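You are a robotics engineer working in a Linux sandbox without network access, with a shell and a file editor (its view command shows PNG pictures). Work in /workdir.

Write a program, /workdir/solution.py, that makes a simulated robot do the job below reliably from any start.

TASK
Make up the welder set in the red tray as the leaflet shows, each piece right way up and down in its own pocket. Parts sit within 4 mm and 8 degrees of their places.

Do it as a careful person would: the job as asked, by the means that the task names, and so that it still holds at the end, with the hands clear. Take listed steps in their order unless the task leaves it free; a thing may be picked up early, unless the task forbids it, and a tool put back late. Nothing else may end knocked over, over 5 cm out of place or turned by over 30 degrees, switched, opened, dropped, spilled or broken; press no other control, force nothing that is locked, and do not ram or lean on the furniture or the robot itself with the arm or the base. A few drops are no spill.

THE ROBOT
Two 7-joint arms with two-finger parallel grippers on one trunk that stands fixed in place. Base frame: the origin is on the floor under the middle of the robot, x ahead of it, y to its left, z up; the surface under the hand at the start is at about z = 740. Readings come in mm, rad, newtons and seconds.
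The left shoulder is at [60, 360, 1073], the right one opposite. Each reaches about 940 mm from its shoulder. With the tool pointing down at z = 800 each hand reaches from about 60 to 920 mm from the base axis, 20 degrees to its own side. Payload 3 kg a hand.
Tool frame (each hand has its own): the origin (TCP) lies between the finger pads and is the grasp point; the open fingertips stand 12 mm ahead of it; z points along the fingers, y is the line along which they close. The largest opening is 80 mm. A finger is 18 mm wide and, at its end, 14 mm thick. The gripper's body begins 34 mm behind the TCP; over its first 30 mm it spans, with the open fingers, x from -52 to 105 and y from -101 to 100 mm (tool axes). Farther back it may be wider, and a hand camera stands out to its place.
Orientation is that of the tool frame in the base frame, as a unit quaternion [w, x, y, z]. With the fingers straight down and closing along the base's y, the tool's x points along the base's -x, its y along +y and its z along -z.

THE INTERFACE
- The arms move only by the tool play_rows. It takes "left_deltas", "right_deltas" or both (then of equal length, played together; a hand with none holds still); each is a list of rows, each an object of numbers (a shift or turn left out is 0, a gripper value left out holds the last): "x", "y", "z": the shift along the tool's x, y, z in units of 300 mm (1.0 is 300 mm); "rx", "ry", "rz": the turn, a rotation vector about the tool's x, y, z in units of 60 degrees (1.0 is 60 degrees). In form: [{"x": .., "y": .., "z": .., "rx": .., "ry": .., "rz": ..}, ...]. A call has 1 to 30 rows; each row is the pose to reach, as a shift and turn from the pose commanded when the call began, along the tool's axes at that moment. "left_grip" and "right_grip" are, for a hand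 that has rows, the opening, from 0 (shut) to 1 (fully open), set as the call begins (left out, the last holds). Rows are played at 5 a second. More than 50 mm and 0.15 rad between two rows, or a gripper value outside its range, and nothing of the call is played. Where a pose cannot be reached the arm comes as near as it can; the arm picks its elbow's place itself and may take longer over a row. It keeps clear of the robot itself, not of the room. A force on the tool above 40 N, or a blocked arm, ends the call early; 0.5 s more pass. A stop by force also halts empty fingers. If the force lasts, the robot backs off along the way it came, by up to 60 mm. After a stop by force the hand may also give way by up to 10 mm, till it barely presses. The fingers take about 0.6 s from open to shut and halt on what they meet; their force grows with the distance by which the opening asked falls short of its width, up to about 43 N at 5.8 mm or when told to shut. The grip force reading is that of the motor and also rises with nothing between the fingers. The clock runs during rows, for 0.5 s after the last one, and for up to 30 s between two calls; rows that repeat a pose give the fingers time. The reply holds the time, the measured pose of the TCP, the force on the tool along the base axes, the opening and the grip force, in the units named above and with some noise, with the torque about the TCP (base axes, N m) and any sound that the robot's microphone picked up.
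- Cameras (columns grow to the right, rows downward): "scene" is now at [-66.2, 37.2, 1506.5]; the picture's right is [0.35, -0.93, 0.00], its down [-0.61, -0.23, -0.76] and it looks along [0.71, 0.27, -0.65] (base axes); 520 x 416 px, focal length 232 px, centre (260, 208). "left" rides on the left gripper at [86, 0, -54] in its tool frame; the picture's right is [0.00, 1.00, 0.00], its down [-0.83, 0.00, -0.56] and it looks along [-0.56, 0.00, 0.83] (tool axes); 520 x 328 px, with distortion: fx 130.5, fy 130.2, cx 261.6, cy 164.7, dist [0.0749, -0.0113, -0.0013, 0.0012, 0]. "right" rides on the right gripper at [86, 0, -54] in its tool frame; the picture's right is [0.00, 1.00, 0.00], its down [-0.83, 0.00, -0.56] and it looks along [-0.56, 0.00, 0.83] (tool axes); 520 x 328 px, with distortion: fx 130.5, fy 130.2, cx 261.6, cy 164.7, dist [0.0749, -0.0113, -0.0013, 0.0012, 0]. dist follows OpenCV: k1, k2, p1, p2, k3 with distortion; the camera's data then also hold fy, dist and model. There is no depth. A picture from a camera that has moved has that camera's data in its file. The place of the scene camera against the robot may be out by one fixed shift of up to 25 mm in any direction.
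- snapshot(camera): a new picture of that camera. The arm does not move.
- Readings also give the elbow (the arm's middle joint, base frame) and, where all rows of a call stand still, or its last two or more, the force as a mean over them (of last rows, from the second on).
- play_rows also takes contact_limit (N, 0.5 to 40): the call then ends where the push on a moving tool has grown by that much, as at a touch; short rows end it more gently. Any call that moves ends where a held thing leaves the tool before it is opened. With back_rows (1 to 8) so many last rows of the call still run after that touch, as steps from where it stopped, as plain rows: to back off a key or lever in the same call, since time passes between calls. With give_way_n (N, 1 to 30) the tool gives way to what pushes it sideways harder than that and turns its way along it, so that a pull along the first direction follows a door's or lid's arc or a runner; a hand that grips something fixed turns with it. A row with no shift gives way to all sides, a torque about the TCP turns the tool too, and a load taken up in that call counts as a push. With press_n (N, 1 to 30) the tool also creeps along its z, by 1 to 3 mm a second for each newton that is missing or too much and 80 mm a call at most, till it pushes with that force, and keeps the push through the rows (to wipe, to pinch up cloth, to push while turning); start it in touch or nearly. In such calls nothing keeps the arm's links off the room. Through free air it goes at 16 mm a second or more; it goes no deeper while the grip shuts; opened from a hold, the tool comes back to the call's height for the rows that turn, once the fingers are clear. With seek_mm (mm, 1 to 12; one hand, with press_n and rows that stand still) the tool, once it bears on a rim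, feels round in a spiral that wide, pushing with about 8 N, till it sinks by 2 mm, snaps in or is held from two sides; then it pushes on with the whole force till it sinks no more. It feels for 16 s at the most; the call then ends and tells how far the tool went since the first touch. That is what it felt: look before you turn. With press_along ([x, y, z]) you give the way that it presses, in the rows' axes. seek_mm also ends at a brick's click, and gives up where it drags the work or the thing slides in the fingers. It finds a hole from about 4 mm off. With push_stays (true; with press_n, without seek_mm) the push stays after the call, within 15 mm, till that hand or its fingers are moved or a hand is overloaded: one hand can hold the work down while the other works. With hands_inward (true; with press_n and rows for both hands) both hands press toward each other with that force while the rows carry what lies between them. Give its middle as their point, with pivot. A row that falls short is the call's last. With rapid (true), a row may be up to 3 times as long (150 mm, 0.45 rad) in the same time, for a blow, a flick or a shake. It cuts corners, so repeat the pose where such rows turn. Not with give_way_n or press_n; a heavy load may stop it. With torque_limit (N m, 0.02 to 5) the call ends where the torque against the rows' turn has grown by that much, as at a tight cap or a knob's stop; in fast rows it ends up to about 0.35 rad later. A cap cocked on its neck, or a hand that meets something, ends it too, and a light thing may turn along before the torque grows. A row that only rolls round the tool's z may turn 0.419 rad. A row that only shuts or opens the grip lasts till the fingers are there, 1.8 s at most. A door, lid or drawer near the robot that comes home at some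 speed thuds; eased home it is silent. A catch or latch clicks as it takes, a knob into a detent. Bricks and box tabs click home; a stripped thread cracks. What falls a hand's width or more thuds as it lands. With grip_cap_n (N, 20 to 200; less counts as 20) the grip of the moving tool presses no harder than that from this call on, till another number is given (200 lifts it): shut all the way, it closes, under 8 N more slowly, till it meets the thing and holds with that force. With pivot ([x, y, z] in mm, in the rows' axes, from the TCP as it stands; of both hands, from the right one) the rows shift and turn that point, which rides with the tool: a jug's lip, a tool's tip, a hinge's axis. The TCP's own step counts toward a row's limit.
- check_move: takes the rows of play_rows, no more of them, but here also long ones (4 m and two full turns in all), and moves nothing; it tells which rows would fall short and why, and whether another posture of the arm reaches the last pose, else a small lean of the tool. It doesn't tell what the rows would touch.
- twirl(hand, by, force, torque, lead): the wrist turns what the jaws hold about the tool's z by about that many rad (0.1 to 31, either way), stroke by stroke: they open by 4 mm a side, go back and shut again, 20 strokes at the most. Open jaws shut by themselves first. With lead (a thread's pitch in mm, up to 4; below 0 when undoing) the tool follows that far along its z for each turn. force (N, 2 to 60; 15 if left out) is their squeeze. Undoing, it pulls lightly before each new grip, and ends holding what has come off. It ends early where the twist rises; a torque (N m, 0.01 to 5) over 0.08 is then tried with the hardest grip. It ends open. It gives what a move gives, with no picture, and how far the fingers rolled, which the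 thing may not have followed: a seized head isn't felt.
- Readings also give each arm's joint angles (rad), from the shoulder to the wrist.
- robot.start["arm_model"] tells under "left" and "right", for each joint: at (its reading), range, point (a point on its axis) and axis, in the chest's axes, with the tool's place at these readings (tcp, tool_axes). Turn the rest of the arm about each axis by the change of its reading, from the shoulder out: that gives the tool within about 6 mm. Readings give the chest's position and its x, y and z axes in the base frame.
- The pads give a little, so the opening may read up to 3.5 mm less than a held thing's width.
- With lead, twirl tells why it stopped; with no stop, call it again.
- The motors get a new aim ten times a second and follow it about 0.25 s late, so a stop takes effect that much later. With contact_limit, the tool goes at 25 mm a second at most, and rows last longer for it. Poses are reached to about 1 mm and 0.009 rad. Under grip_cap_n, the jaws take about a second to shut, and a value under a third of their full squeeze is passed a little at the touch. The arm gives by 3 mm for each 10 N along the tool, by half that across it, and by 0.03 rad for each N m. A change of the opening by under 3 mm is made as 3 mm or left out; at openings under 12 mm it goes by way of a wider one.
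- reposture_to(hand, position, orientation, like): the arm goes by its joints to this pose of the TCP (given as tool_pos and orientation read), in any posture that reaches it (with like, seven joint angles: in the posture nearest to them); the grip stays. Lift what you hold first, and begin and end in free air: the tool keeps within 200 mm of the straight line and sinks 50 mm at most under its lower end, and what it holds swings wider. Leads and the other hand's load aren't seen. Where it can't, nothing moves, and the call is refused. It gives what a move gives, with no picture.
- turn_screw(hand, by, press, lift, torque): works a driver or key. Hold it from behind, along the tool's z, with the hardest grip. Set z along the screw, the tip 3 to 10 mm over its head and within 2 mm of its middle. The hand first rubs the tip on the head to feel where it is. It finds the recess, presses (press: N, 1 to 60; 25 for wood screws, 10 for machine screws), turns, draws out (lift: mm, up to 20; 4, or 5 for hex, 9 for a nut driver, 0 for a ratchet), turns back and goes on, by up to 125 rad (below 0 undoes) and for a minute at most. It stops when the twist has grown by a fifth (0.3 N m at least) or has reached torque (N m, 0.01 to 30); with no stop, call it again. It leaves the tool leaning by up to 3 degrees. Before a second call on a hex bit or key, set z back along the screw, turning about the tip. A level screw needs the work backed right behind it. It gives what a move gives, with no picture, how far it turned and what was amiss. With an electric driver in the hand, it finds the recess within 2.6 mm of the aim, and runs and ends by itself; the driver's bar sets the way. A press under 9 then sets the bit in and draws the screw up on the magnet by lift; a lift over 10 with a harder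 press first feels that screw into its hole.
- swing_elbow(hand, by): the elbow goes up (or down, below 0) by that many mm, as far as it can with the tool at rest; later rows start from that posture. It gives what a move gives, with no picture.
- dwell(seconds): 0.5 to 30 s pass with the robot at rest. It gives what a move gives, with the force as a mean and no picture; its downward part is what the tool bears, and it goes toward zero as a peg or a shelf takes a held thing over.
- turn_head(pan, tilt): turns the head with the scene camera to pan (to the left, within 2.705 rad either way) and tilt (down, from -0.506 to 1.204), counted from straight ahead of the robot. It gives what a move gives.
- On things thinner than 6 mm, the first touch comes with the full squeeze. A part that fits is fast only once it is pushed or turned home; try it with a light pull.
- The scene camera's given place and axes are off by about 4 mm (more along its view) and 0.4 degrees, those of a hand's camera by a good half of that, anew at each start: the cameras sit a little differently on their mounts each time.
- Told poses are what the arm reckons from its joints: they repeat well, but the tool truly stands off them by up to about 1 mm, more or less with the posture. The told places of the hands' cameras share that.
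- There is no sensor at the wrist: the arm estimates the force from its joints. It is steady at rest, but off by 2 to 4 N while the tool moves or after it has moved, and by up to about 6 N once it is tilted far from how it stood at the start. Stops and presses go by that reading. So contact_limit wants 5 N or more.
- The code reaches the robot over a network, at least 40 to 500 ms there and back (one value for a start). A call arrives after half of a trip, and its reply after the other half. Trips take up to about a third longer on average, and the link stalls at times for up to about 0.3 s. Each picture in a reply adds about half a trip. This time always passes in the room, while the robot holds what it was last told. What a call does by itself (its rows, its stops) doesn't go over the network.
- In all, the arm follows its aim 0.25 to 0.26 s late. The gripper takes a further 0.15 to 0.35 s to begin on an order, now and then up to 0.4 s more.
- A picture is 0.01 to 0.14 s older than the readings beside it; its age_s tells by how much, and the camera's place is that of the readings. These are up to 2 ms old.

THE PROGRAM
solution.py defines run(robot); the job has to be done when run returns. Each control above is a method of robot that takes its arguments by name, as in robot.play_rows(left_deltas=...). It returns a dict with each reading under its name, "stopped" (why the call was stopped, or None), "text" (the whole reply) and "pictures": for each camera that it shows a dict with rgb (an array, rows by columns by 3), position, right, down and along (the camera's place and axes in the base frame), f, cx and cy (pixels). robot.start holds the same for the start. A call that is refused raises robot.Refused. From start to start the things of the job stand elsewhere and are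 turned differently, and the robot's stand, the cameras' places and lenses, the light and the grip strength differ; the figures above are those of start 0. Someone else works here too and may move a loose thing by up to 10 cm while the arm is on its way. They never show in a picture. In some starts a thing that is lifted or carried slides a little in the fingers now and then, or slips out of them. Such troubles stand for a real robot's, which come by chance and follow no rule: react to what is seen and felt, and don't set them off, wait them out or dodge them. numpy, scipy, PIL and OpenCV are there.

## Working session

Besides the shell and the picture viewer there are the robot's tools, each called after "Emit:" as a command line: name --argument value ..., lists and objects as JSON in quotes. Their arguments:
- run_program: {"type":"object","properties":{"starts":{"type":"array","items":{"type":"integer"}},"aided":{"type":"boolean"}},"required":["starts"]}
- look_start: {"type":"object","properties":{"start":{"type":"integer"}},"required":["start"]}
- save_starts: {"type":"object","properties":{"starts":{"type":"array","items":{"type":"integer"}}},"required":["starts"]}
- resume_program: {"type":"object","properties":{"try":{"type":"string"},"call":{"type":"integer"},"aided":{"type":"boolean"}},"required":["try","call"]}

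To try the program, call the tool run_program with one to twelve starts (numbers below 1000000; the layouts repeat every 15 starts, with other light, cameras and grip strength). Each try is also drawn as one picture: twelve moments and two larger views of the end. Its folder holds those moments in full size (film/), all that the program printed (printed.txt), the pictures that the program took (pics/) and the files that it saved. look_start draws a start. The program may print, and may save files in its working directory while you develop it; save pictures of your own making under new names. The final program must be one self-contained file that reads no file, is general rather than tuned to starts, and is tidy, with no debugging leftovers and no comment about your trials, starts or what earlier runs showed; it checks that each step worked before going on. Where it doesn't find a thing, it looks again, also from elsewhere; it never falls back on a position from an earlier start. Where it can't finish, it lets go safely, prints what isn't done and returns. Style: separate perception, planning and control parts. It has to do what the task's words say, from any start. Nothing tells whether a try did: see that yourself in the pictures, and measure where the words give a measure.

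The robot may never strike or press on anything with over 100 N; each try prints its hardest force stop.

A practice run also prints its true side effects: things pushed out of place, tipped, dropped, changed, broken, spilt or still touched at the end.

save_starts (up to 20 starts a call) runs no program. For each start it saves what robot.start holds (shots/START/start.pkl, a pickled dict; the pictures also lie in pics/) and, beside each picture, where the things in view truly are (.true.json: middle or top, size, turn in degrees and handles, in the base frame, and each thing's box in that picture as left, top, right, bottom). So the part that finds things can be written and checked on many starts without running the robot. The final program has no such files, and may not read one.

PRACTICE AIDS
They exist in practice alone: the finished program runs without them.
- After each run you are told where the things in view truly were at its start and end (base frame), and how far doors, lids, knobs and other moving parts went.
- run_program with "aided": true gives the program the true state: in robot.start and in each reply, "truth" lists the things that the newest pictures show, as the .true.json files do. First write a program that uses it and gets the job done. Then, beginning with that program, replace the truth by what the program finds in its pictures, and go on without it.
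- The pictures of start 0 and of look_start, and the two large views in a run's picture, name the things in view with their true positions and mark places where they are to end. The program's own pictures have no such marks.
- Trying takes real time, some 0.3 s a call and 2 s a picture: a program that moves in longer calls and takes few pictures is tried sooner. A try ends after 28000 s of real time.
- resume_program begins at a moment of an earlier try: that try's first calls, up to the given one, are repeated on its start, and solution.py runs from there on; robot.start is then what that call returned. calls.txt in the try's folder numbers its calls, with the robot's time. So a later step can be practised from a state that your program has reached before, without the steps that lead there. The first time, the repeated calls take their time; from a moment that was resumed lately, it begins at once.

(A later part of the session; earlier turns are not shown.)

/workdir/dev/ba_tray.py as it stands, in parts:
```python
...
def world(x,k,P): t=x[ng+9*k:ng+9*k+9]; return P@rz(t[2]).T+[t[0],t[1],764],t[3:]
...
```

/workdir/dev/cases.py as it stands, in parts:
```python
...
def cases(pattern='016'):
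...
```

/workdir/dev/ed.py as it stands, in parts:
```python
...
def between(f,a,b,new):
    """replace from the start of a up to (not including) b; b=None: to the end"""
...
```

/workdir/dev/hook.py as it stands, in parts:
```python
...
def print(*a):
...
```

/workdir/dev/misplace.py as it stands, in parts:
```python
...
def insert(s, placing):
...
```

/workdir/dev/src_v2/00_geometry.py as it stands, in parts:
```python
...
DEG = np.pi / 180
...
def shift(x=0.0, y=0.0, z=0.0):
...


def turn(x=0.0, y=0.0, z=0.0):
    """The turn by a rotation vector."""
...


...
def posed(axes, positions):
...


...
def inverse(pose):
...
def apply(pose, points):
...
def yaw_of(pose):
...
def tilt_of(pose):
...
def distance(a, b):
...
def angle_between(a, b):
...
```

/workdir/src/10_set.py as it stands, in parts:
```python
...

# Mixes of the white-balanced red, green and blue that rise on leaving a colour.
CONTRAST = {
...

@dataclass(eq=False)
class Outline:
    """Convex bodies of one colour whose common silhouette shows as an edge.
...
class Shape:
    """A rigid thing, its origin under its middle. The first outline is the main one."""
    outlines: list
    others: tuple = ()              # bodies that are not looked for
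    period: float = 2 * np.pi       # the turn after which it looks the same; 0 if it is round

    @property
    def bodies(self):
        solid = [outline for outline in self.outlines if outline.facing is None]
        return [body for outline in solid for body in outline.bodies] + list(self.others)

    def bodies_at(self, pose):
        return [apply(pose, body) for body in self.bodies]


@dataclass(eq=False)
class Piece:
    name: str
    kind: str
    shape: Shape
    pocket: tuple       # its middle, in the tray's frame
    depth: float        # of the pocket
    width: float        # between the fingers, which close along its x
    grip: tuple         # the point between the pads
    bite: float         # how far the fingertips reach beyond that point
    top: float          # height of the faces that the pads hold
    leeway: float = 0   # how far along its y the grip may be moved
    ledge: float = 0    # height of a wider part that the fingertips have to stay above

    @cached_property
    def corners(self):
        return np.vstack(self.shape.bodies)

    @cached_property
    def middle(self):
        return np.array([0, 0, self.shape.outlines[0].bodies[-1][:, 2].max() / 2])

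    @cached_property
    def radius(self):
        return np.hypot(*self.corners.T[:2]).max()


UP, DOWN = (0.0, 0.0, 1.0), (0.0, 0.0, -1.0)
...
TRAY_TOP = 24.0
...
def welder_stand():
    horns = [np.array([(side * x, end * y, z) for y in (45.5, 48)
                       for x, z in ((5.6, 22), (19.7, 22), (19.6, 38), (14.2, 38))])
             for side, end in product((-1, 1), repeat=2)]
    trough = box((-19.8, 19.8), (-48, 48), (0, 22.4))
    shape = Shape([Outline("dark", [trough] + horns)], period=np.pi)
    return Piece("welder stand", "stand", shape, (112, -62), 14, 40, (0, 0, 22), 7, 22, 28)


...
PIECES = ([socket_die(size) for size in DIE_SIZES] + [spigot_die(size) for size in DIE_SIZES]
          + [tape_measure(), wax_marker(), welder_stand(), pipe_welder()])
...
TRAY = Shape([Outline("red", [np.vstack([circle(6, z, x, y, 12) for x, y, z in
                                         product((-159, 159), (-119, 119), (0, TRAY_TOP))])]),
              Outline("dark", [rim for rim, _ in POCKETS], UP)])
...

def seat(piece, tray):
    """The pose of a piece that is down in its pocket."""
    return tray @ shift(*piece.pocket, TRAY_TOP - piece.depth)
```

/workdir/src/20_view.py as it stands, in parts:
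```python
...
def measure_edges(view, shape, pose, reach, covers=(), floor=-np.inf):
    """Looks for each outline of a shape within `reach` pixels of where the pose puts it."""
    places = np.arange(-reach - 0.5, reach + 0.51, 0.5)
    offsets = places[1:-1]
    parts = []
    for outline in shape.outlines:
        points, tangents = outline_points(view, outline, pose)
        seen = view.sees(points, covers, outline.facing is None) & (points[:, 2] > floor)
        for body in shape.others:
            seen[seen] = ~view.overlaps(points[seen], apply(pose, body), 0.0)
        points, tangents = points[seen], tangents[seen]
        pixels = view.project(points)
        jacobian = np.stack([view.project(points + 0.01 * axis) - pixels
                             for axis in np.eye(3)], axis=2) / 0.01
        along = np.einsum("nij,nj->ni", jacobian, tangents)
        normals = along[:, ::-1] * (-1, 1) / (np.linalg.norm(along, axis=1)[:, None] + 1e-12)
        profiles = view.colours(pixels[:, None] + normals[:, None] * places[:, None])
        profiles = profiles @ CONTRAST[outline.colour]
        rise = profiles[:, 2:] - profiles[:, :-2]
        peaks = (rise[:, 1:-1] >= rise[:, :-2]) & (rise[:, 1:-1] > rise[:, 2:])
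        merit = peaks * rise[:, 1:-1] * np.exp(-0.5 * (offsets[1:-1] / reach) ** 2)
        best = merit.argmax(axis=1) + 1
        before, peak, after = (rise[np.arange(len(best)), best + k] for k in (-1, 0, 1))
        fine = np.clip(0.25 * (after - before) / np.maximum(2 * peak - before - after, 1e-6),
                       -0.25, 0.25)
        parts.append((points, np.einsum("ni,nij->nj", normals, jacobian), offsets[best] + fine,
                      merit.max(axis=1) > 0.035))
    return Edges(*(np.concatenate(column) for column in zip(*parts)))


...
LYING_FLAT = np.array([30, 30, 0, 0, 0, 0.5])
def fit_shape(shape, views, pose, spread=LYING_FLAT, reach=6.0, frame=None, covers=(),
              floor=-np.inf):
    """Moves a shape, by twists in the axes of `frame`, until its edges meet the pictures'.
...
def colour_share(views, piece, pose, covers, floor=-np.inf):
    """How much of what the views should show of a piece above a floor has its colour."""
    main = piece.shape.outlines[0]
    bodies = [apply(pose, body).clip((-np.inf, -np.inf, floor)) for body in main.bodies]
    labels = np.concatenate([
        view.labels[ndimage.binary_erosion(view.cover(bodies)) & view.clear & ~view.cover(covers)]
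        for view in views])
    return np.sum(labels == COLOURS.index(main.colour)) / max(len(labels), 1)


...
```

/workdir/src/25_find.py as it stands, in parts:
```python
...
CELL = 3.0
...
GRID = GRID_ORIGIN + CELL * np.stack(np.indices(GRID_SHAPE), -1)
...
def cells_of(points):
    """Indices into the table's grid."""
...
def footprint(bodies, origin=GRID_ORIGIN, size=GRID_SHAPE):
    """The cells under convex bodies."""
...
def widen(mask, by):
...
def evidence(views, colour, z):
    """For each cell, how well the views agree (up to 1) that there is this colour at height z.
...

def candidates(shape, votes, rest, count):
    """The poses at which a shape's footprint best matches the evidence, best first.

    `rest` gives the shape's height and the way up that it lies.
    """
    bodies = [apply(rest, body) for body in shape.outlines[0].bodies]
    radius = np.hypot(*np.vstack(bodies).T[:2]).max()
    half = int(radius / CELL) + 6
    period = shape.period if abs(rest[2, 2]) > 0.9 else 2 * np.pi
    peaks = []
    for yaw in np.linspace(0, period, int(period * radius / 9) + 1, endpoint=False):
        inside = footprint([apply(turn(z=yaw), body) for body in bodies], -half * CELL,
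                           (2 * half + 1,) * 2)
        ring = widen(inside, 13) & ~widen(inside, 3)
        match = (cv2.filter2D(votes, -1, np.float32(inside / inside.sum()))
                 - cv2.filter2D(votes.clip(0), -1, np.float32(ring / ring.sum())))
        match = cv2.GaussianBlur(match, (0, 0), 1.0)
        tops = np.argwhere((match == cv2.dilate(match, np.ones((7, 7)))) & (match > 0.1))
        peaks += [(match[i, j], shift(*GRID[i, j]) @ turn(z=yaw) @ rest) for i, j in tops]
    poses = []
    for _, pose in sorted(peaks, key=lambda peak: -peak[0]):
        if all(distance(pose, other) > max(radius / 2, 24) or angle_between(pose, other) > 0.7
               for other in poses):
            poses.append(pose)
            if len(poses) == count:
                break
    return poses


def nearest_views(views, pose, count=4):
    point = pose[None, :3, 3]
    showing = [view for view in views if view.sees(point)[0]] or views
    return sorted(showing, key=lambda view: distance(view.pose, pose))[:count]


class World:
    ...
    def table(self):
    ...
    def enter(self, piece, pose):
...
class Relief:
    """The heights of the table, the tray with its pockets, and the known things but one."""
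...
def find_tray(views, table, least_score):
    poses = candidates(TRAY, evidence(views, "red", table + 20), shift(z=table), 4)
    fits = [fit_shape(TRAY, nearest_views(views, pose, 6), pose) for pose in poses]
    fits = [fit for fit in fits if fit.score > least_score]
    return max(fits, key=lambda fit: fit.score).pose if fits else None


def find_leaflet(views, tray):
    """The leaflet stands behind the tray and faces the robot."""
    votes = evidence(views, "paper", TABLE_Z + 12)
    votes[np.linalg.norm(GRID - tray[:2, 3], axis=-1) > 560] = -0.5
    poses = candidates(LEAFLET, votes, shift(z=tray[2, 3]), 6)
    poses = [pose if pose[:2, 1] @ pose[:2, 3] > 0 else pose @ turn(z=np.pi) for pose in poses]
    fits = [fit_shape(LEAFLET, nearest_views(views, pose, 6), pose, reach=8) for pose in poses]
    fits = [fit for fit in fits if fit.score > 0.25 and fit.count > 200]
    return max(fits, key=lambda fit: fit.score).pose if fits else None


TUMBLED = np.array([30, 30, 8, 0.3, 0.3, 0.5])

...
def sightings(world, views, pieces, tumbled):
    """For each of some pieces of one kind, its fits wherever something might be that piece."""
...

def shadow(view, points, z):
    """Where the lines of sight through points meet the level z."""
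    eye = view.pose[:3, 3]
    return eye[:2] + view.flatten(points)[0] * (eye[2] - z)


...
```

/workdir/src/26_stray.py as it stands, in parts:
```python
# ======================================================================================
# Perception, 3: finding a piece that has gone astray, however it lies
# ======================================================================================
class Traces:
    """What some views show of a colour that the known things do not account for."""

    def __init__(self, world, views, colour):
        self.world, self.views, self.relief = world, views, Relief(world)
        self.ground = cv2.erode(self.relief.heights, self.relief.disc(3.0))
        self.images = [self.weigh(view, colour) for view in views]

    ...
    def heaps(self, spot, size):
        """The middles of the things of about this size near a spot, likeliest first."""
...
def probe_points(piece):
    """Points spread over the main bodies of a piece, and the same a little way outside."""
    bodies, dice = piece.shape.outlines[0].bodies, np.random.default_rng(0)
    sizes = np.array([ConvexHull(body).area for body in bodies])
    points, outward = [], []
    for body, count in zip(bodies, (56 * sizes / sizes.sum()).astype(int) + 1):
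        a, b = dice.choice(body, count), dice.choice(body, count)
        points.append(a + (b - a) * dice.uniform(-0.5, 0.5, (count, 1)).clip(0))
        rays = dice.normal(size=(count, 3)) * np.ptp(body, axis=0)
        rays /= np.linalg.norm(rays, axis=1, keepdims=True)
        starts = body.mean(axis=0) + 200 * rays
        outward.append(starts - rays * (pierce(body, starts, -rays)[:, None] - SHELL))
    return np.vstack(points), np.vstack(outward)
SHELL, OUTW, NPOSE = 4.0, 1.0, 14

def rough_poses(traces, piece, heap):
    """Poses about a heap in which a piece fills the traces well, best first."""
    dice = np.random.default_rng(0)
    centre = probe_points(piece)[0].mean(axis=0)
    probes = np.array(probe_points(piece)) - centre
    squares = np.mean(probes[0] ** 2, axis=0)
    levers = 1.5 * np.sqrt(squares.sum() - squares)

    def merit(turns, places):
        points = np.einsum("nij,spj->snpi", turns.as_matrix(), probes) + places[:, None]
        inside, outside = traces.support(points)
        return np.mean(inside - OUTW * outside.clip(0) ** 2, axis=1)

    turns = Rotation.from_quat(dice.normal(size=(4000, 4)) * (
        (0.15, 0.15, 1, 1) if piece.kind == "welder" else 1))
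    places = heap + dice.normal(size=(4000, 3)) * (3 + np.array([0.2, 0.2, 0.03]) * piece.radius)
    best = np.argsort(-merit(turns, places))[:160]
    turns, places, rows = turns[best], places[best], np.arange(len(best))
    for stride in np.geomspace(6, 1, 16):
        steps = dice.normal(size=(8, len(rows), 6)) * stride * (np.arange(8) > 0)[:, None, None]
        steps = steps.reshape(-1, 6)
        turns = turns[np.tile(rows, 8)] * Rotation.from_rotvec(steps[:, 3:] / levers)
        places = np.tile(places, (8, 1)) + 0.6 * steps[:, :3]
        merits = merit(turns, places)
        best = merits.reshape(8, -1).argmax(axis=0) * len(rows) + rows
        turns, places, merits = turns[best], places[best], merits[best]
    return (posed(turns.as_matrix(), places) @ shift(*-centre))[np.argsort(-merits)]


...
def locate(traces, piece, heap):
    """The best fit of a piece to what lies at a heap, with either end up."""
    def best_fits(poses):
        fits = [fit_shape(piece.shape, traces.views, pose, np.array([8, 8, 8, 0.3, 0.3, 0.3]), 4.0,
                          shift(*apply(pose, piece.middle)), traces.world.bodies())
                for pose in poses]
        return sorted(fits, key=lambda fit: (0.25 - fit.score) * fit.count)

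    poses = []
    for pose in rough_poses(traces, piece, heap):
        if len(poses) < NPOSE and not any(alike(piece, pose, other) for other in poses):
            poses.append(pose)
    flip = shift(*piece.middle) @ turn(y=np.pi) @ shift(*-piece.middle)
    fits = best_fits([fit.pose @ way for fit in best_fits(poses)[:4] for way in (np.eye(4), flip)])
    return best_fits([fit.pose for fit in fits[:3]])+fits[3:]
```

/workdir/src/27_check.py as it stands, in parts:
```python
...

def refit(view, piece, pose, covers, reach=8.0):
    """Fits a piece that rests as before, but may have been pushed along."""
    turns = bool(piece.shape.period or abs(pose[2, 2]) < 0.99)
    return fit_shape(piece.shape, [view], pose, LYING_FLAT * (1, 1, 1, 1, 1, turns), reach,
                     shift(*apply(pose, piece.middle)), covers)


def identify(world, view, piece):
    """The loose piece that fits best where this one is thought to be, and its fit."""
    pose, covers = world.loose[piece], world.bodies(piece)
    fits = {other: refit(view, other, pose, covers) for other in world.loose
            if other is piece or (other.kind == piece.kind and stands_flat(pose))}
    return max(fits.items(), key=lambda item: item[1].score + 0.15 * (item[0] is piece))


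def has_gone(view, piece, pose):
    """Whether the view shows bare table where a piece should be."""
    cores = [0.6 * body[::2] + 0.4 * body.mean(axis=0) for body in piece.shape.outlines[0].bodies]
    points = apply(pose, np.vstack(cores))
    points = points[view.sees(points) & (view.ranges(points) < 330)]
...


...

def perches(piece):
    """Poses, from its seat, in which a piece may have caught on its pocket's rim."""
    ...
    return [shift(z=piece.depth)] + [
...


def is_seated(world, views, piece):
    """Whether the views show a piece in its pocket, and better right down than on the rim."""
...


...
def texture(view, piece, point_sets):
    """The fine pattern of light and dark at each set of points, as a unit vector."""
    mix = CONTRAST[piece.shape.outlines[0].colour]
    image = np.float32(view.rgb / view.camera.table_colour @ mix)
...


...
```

```bash
cd /workdir; cp -r src dev/src_v2b; python3 - <<'E'
import sys; sys.path.insert(0,'dev'); from ed import *
# ---- contrast
between('src/10_set.py','# Mixes of the white','@dataclass(eq=False)\nclass Outline','''# Mixes of the white-balanced red, green and blue; the greatest rises on leaving the colour.
CONTRAST = {
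    "dark": [(1.0, 0.0, 0.0), (2.0, -1.3, 0.0)],
    "hole": [(0.0, 1.0, 0.0)],
    "red": [(-1.0, 1.0, 0.0)],
    "green": [(1.0, -1.0, 0.0)],
    "blue": [(1.0, 0.0, -1.0)],
    "yellow": [(0.0, -1.0, 1.0)],
    "light": [(0.0, 0.0, -1.0)],
    "paper": [(1.5, 0.0, -1.5)],
}


''')
sub('src/20_view.py','profiles = profiles @ CONTRAST[outline.colour]','profiles = np.max([profiles @ mix for mix in CONTRAST[outline.colour]], axis=0)')
sub('src/27_check.py','mix = CONTRAST[piece.shape.outlines[0].colour]','mix = CONTRAST[piece.colour][0]')
sub('src/10_set.py','''    @cached_property
    def corners(self):''','''    @property
    def colour(self):
        return self.shape.outlines[0].colour

    @property
    def is_round(self):
        return not self.shape.period

    @cached_property
    def sole(self):
        return self.corners[self.corners[:, 2] < 3, :2]

    @cached_property
    def corners(self):''')
sub('src/10_set.py','14, 40, (0, 0, 22), 7, 22, 28)','14, 40, (0, 0, 22), 5.5, 22, 28)')
sub('src/20_view.py','''    main = piece.shape.outlines[0]
    bodies = [apply(pose, body).clip((-np.inf, -np.inf, floor)) for body in main.bodies]
''','''    bodies = [apply(pose, body).clip((-np.inf, -np.inf, floor))
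              for body in piece.shape.outlines[0].bodies]
''')
sub('src/20_view.py','COLOURS.index(main.colour)','COLOURS.index(piece.colour)')
# ---- finding flat pieces
between('src/25_find.py','def candidates(','def nearest_views','''def candidates(shape, votes, table, count):
    """The poses on the table at which a shape's footprint best matches the evidence, best first."""
    bodies = shape.outlines[0].bodies
    radius = np.hypot(*np.vstack(bodies).T[:2]).max()
    half = int(radius / CELL) + 6
    peaks = []
    for yaw in np.linspace(0, shape.period, int(shape.period * radius / 9) + 1, endpoint=False):
        inside = footprint([apply(turn(z=yaw), body) for body in bodies], -half * CELL,
                           (2 * half + 1,) * 2)
        ring = widen(inside, 13) & ~widen(inside, 3)
        match = (cv2.filter2D(votes, -1, np.float32(inside / inside.sum()))
                 - cv2.filter2D(votes.clip(0), -1, np.float32(ring / ring.sum())))
        match = cv2.GaussianBlur(match, (0, 0), 1.0)
        tops = np.argwhere((match == cv2.dilate(match, np.ones((7, 7)))) & (match > 0.1))
        peaks += [(match[i, j], shift(*GRID[i, j], table) @ turn(z=yaw)) for i, j in tops]
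    poses = []
    for _, pose in sorted(peaks, key=lambda peak: -peak[0]):
        if all(distance(pose, other) > max(radius / 2, 24) or angle_between(pose, other) > 0.7
               for other in poses):
            poses.append(pose)
            if len(poses) == count:
                break
    return poses


''')
sub('src/25_find.py','table + 20), shift(z=table), 4)','table + 20), table, 4)')
sub('src/25_find.py','votes, shift(z=tray[2, 3]), 6)','votes, tray[2, 3], 6)')
between('src/25_find.py','TUMBLED = np.array','def shadow(','''def sightings(world, views, pieces):
    """For each of some pieces of one kind, its fits wherever it might stand on the table."""
    covers = world.bodies()
    height = np.mean([piece.middle[2] for piece in pieces])
    votes = evidence(views, pieces[0].colour, world.table + height)
    surrounded = ~widen(~widen(votes < -0.4, 75), 72)
    votes[~surrounded | footprint(covers + TRAY.bodies_at(world.tray))] = -0.5
    fits = {piece: [] for piece in pieces}
    for piece in pieces:
        for pose in candidates(piece.shape, votes, world.table, 2 * len(pieces) + 3):
            fit = fit_shape(piece.shape, nearest_views(views, pose), pose, covers=covers)
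            fit.score *= min(1, fit.count / 40)
            fits[piece].append(fit)
    return fits


def find_pieces(world, views):
    """Enters the pieces that stand on the table; each thing seen is one piece at most."""
    for kind in ("welder", "tape", "marker", "stand", "die"):
        group = [piece for piece in PIECES if piece.kind == kind]
        spots, best = [], {}
        for row, fits in enumerate(sightings(world, views, group).values()):
            for fit in sorted(fits, key=lambda fit: -fit.score):
                if all(distance(fit.pose, spot) > 22 for spot in spots):
                    spots.append(fit.pose)
                column = np.argmin([distance(fit.pose, spot) for spot in spots])
                best.setdefault((row, column), fit)
        scores = np.zeros((len(group), len(spots)))
        for index, fit in best.items():
            scores[index] = max(fit.score - 0.42, 0)
        for row, column in zip(*linear_sum_assignment(-scores)):
            if scores[row, column] > 0:
                world.enter(group[row], levelled(group[row], best[row, column].pose, world.table))


''')
sub('src/10_set.py','''def seat(piece, tray):
    """The pose of a piece that is down in its pocket."""
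    return tray @ shift(*piece.pocket, TRAY_TOP - piece.depth)
''','''def seat(piece, tray):
    """The pose of a piece that is down in its pocket."""
    return tray @ shift(*piece.pocket, TRAY_TOP - piece.depth)


def perches(piece):
    """Poses, from its seat, in which a piece may have caught on its pocket's rim."""
    slopes = {way: piece.depth / np.ptp(piece.sole @ way)
              for way in ((1, 0), (-1, 0), (0, 1), (0, -1))}
    return [shift(z=piece.depth)] + [
        shift(2 * x, 2 * y, piece.depth / 2) @ turn(y * slope, -x * slope)
        for (x, y), slope in slopes.items() if slope < 0.4]


def resting(piece, roll):
    """The pose of a piece that is rolled about its y and touches the level z = 0."""
    way = turn(y=roll)
    return shift(*-apply(way, piece.middle)[:2], -apply(way, piece.corners)[:, 2].min()) @ way


def stands_flat(pose):
    return tilt_of(pose) < 1e-4


def levelled(piece, pose, table):
    """The pose without its tilt if the piece is nearly level, and on a face that it is near."""
    if piece.kind == "marker":
        pose = spun(piece, pose, pose[:3, 1])
    elif piece.is_round:
        pose = spun(piece, pose, np.cross(UP, pose[:3, 2]))
    if abs(pose[2, 2]) < np.cos(max(2.5 / piece.radius, 2 * DEG)):
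        return pose
    rest = resting(piece, 0 if pose[2, 2] > 0 else np.pi)
    x, y, z = apply(pose, piece.middle) - apply(rest, piece.middle)
    z = table if z < table + 4 else table + TRAY_TOP if abs(z - table - TRAY_TOP) < 3.5 else z
    return shift(x, y, z) @ turn(z=yaw_of(pose @ inverse(rest))) @ rest


def spun(piece, pose, axis):
    """The pose, turned about the piece's own axis of symmetry so that its y is along `axis`."""
    if np.linalg.norm(axis) < 1e-6:
        return pose
    y = axis / np.linalg.norm(axis)
    z = pose[:3, 2] if piece.is_round else UP - y * y[2]
    z = z / np.linalg.norm(z)
    return posed(np.c_[np.cross(y, z), y, z], apply(pose, piece.middle)) @ shift(*-piece.middle)
''')
between('src/27_check.py','def perches(','def is_seated(','')
sub('src/27_check.py','Perception, 3:','Perception, 4:')
between('src/27_check.py','def refit(','def has_gone(','''def refit(view, piece, pose, covers, reach=8.0):
    """Fits a piece that rests as before, but may have been pushed along."""
    spread = LYING_FLAT * (1, 1, 1, 1, 1, not piece.is_round)
    return fit_shape(piece.shape, [view], pose, spread, reach, covers=covers)


def identify(world, view, piece):
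    """The loose piece that fits best where this one is thought to stand, and its fit."""
    pose, covers = world.loose[piece], world.bodies(piece)
    fits = {other: refit(view, other, pose, covers) for other in world.loose
            if other.kind == piece.kind}
    return max(fits.items(), key=lambda item: item[1].score + 0.15 * (item[0] is piece))


''')
# ---- strays
sub('src/26_stray.py','''    def __init__(self, world, views, colour):
        self.world, self.views, self.relief = world, views, Relief(world)
''','''    def __init__(self, world, views, colour):
        self.world, self.views, self.relief = world, views, Relief(world)
''')
sub('src/26_stray.py','[:, None] - SHELL))','[:, None] - 4))')
sub('src/26_stray.py','SHELL, OUTW, NPOSE = 4.0, 1.0, 14\n','\n')
sub('src/26_stray.py','inside - OUTW * outside','inside - outside')
between('src/26_stray.py','    return (posed(turns.as_matrix(), places)',None,'''    poses = []
    for pose in (posed(turns.as_matrix(), places) @ shift(*-centre))[np.argsort(-merits)]:
        if len(poses) < 14 and not any(alike(piece, pose, other) for other in poses):
            poses.append(pose)
    return poses


def alike(piece, a, b):
    """Whether a piece looks much the same in two poses."""
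    _, along, up = np.diag(a[:3, :3].T @ b[:3, :3])
    cosine = up if piece.is_round else abs(along) if piece.kind == "marker" else min(up, abs(along))
    return cosine > np.cos(22 * DEG) and separation(piece, a, b) < 7


def separation(piece, a, b):
    return np.linalg.norm(apply(a, piece.middle) - apply(b, piece.middle))


def best_fit(world, views, piece, poses):
    """The best fit of a piece that any of some poses at one place leads to, with either end up."""
    def ranked_fits(poses):
        fits = [fit_shape(piece.shape, views, pose, np.array([8, 8, 8, 0.3, 0.3, 0.3]), 4.0,
                          shift(*apply(pose, piece.middle)), world.bodies()) for pose in poses]
        return sorted(fits, key=lambda fit: (0.25 - fit.score) * fit.count)

    flip = shift(*piece.middle) @ turn(y=np.pi) @ shift(*-piece.middle)
    fits = ranked_fits(poses)
    fits = ranked_fits([fit.pose @ way for fit in fits[:4] for way in (np.eye(4), flip)])
    return ranked_fits([fit.pose for fit in fits[:3]])[0]


def find_stray(world, views, piece, spot):
    """The likeliest fit of a piece near a spot, or None; what stood there all along counts less."""
    traces = Traces(world, views, piece.colour)
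    starts = [rough_poses(traces, piece, heap)
              for heap in traces.heaps(spot, min(piece.radius, 35))[:3]]
    starts += [[fit.pose] for fit in sightings(world, views, [piece])[piece] if fit.score > 0.42]
    fits = [best_fit(world, views, piece, poses) for poses in starts]
    for fit in fits:
        fit.score *= min(1, fit.count / 60)
        fit.score -= 0.2 * (world.clutter[cells_of(apply(fit.pose, [piece.middle]))][0] > 0)
        fit.score -= max(0.6 - colour_share(views, piece, fit.pose, world.bodies()), 0)
        fit.pose = levelled(piece, fit.pose, world.table)
    return max(fits, key=lambda fit: fit.score, default=None)


''')
E
cat > dev/t_stray.py <<'E'
from cases import *
import lib
k=-1; part=int(sys.argv[1]); mode=sys.argv[2]; only=set(map(int,sys.argv[3:])); exec(os.environ.get('X',''),lib.__dict__)
for c in cases():
    if not c['close'] and mode!='flat' or c['close'] and mode=='flat': continue
    k+=1
    if k%2!=part or (only and k not in only): continue
    w,p,t=c['world'](),c['piece'],c['true']; views={'3':c['first'],'flat':c['first'],'8':c['first']+c['close'],'c':c['close'][::2],'6':c['first']+c['close'][::2],'5':c['close']}[mode]; t0=time.time()
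    f=find_stray(w,views,p,w.lost[p]); cen=(p.corners.min(0)+p.corners.max(0))/2
    if not f: print(k,p.name,'NONE'); continue
    e=np.linalg.norm(apply(f.pose,cen)-t['centre']); ok=e<4 and (p.kind=='marker' or abs(tilt_of(f.pose)/DEG-t['tilt'])<7)
    print(f'{k:2d} {"ok " if ok else "BAD"} {p.name[:12]:12s} t{t["tilt"]:<3} z{t["centre"][2]:.0f} {f.score:.2f}/{f.count} e{e:.0f} t{tilt_of(f.pose)/DEG:.0f} {time.time()-t0:.0f}s',flush=True)
E
dev/two.sh t_stray.py 6 | paste - -;  dev/two.sh t_stray.py flat | paste - -
```

```text
 0 ok  20 mm socket t90  z766 0.46/291 e1 t86 8s	 1 ok  40 mm spigot t97  z762 0.47/300 e2 t96 14s
 2 ok  wax marker   t0   z748 0.78/358 e1 t0 7s	 3 ok  welder stand t34  z782 0.62/523 e2 t34 14s
 4 ok  pipe welder  t5   z808 0.76/1297 e2 t5 18s	 5 ok  40 mm socket t90  z766 0.59/419 e1 t89 9s
 6 ok  20 mm spigot t100 z760 0.62/239 e1 t99 12s	 7 ok  40 mm spigot t99  z783 0.68/249 e1 t96 14s
 8 ok  tape measure t32  z770 0.76/434 e1 t32 4s	 9 ok  wax marker   t45  z772 0.71/346 e1 t0 7s
10 ok  pipe welder  t8   z798 0.74/1278 e1 t8 10s	11 ok  25 mm socket t31  z772 0.63/430 e1 t32 11s
12 ok  40 mm socket t27  z791 0.69/658 e1 t28 11s	13 ok  20 mm spigot t64  z771 0.56/249 e2 t61 13s
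14 ok  tape measure t180 z751 0.65/318 e1 t180 5s	15 ok  wax marker   t1   z772 0.75/396 e1 t0 7s
16 ok  pipe welder  t16  z792 0.74/1324 e2 t16 17s	17 ok  32 mm socket t53  z766 0.62/419 e1 t54 5s
18 ok  40 mm socket t90  z766 0.59/379 e2 t89 8s	19 ok  20 mm spigot t100 z766 0.51/233 e1 t99 9s
20 ok  32 mm spigot t180 z769 0.67/320 e2 t180 13s	21 ok  tape measure t40  z788 0.78/254 e1 t39 5s
22 ok  wax marker   t0   z772 0.76/419 e2 t0 7s	23 ok  pipe welder  t23  z795 0.70/1260 e1 t23 17s
24 ok  20 mm socket t90  z764 0.58/293 e1 t90 8s	25 ok  20 mm spigot t100 z762 0.42/247 e1 t97 12s
26 ok  wax marker   t0   z748 0.81/368 e1 t0 7s	27 BAD welder stand t26  z779 0.26/414 e12 t122 9s
28 ok  20 mm socket t58  z773 0.67/308 e1 t59 12s	29 ok  32 mm socket t32  z775 0.66/532 e2 t31 11s
30 BAD 40 mm socket t52  z787 0.34/499 e6 t62 11s	31 ok  wax marker   t180 z748 0.80/352 e1 t0 7s
 0 ok  25 mm socket t0   z779 0.79/251 e1 t0 7s	 1 ok  32 mm socket t0   z780 0.69/302 e1 t0 7s
 2 ok  40 mm socket t0   z782 0.76/364 e2 t0 7s	 3 ok  20 mm spigot t0   z779 0.57/149 e2 t0 7s
 4 ok  25 mm spigot t0   z780 0.64/165 e1 t0 7s	 5 ok  32 mm spigot t0   z781 0.73/194 e1 t0 8s
 6 ok  tape measure t0   z775 0.72/217 e0 t0 3s	 7 ok  20 mm socket t0   z754 0.80/189 e1 t0 8s
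 8 ok  25 mm socket t0   z755 0.78/224 e1 t0 8s	 9 ok  32 mm socket t0   z780 0.69/235 e1 t0 8s
10 ok  25 mm spigot t0   z756 0.73/152 e1 t0 8s	11 ok  32 mm spigot t0   z781 0.69/198 e1 t0 8s
12 BAD welder stand t0   z783 0.42/290 e18 t115 8s	13 ok  20 mm socket t0   z754 0.87/190 e1 t0 8s
14 ok  32 mm socket t0   z780 0.80/306 e1 t0 7s	15 ok  25 mm spigot t0   z780 0.69/171 e1 t0 8s
16 ok  40 mm spigot t0   z783 0.71/201 e2 t0 7s	17 ok  20 mm socket t0   z754 0.82/187 e2 t0 7s
18 ok  25 mm socket t0   z779 0.70/245 e2 t0 6s	19 ok  25 mm spigot t0   z780 0.72/170 e2 t0 8s
20 ok  40 mm spigot t0   z759 0.74/193 e2 t0 8s	21 BAD welder stand t0   z807 0.43/126 e236 t50 8s
22 ok  25 mm socket t0   z755 0.88/221 e1 t0 8s	23 ok  32 mm socket t0   z780 0.68/293 e1 t0 7s
24 ok  40 mm socket t0   z782 0.68/328 e1 t0 8s	25 ok  25 mm spigot t0   z780 0.75/164 e1 t0 9s
26 ok  32 mm spigot t0   z757 0.80/173 e1 t0 9s	27 ok  40 mm spigot t0   z759 0.73/203 e1 t0 9s
28 ok  tape measure t0   z775 0.82/225 e1 t0 5s	29 ok  pipe welder  t2   z810 0.78/713 e1 t0 16s
30 ok  25 mm socket t0   z779 0.74/250 e1 t0 8s	31 ok  20 mm spigot t0   z779 0.67/154 e2 t0 8s
32 ok  25 mm spigot t0   z780 0.59/167 e2 t0 8s	33 ok  40 mm spigot t0   z783 0.64/230 e2 t0 8s
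34 ok  tape measure t0   z775 0.81/254 e2 t0 3s	
```

```bash
cd /workdir; ls; ls dev src; wc -l src/*.py
```

```text
__pycache__
dev
pics
runs
shots
solution.py
src
start0
v
dev:
ba_tray.py
base.py
base2.py
build.sh
cal.pkl
cam0.py
cases.py
collect.py
e1.py
e2.py
e3.py
e4.py
e5.py
e6.py
e7.py
e8.py
e9.py
ed.py
events.py
helderr.py
hook.py
inhand.py
inject.py
layouts.py
lib.py
misplace.py
mk.py
mk.sh
mont.py
mount.py
pairs.py
plain.py
seatcases.py
seats.py
seeks.py
sf1.py
sf2.py
sf3.py
shapefit.py
slips.py
src_v1
src_v2
src_v2b
story.sh
t_checks.py
t_find.py
t_hand.py
t_lab.py
t_o.py
t_plan.py
t_seat2.py
t_seat2b.py
t_seated.py
t_slide.py
t_sp.py
t_stray.py
t_w.py
tr.sh
truths.pkl
two.sh
world0.pkl
world1.pkl
world10.pkl
world11.pkl
world12.pkl
world13.pkl
world14.pkl
world2.pkl
world3.pkl
world4.pkl
world5.pkl
world6.pkl
world7.pkl
world8.pkl
world9.pkl

src:
00_geometry.py
10_set.py
20_view.py
25_find.py
26_stray.py
27_check.py
30_plan.py
40_control.py
50_job.py
  112 src/00_geometry.py
  230 src/10_set.py
  314 src/20_view.py
  246 src/25_find.py
  131 src/26_stray.py
   87 src/27_check.py
  313 src/30_plan.py
  151 src/40_control.py
  320 src/50_job.py
 1904 total
```

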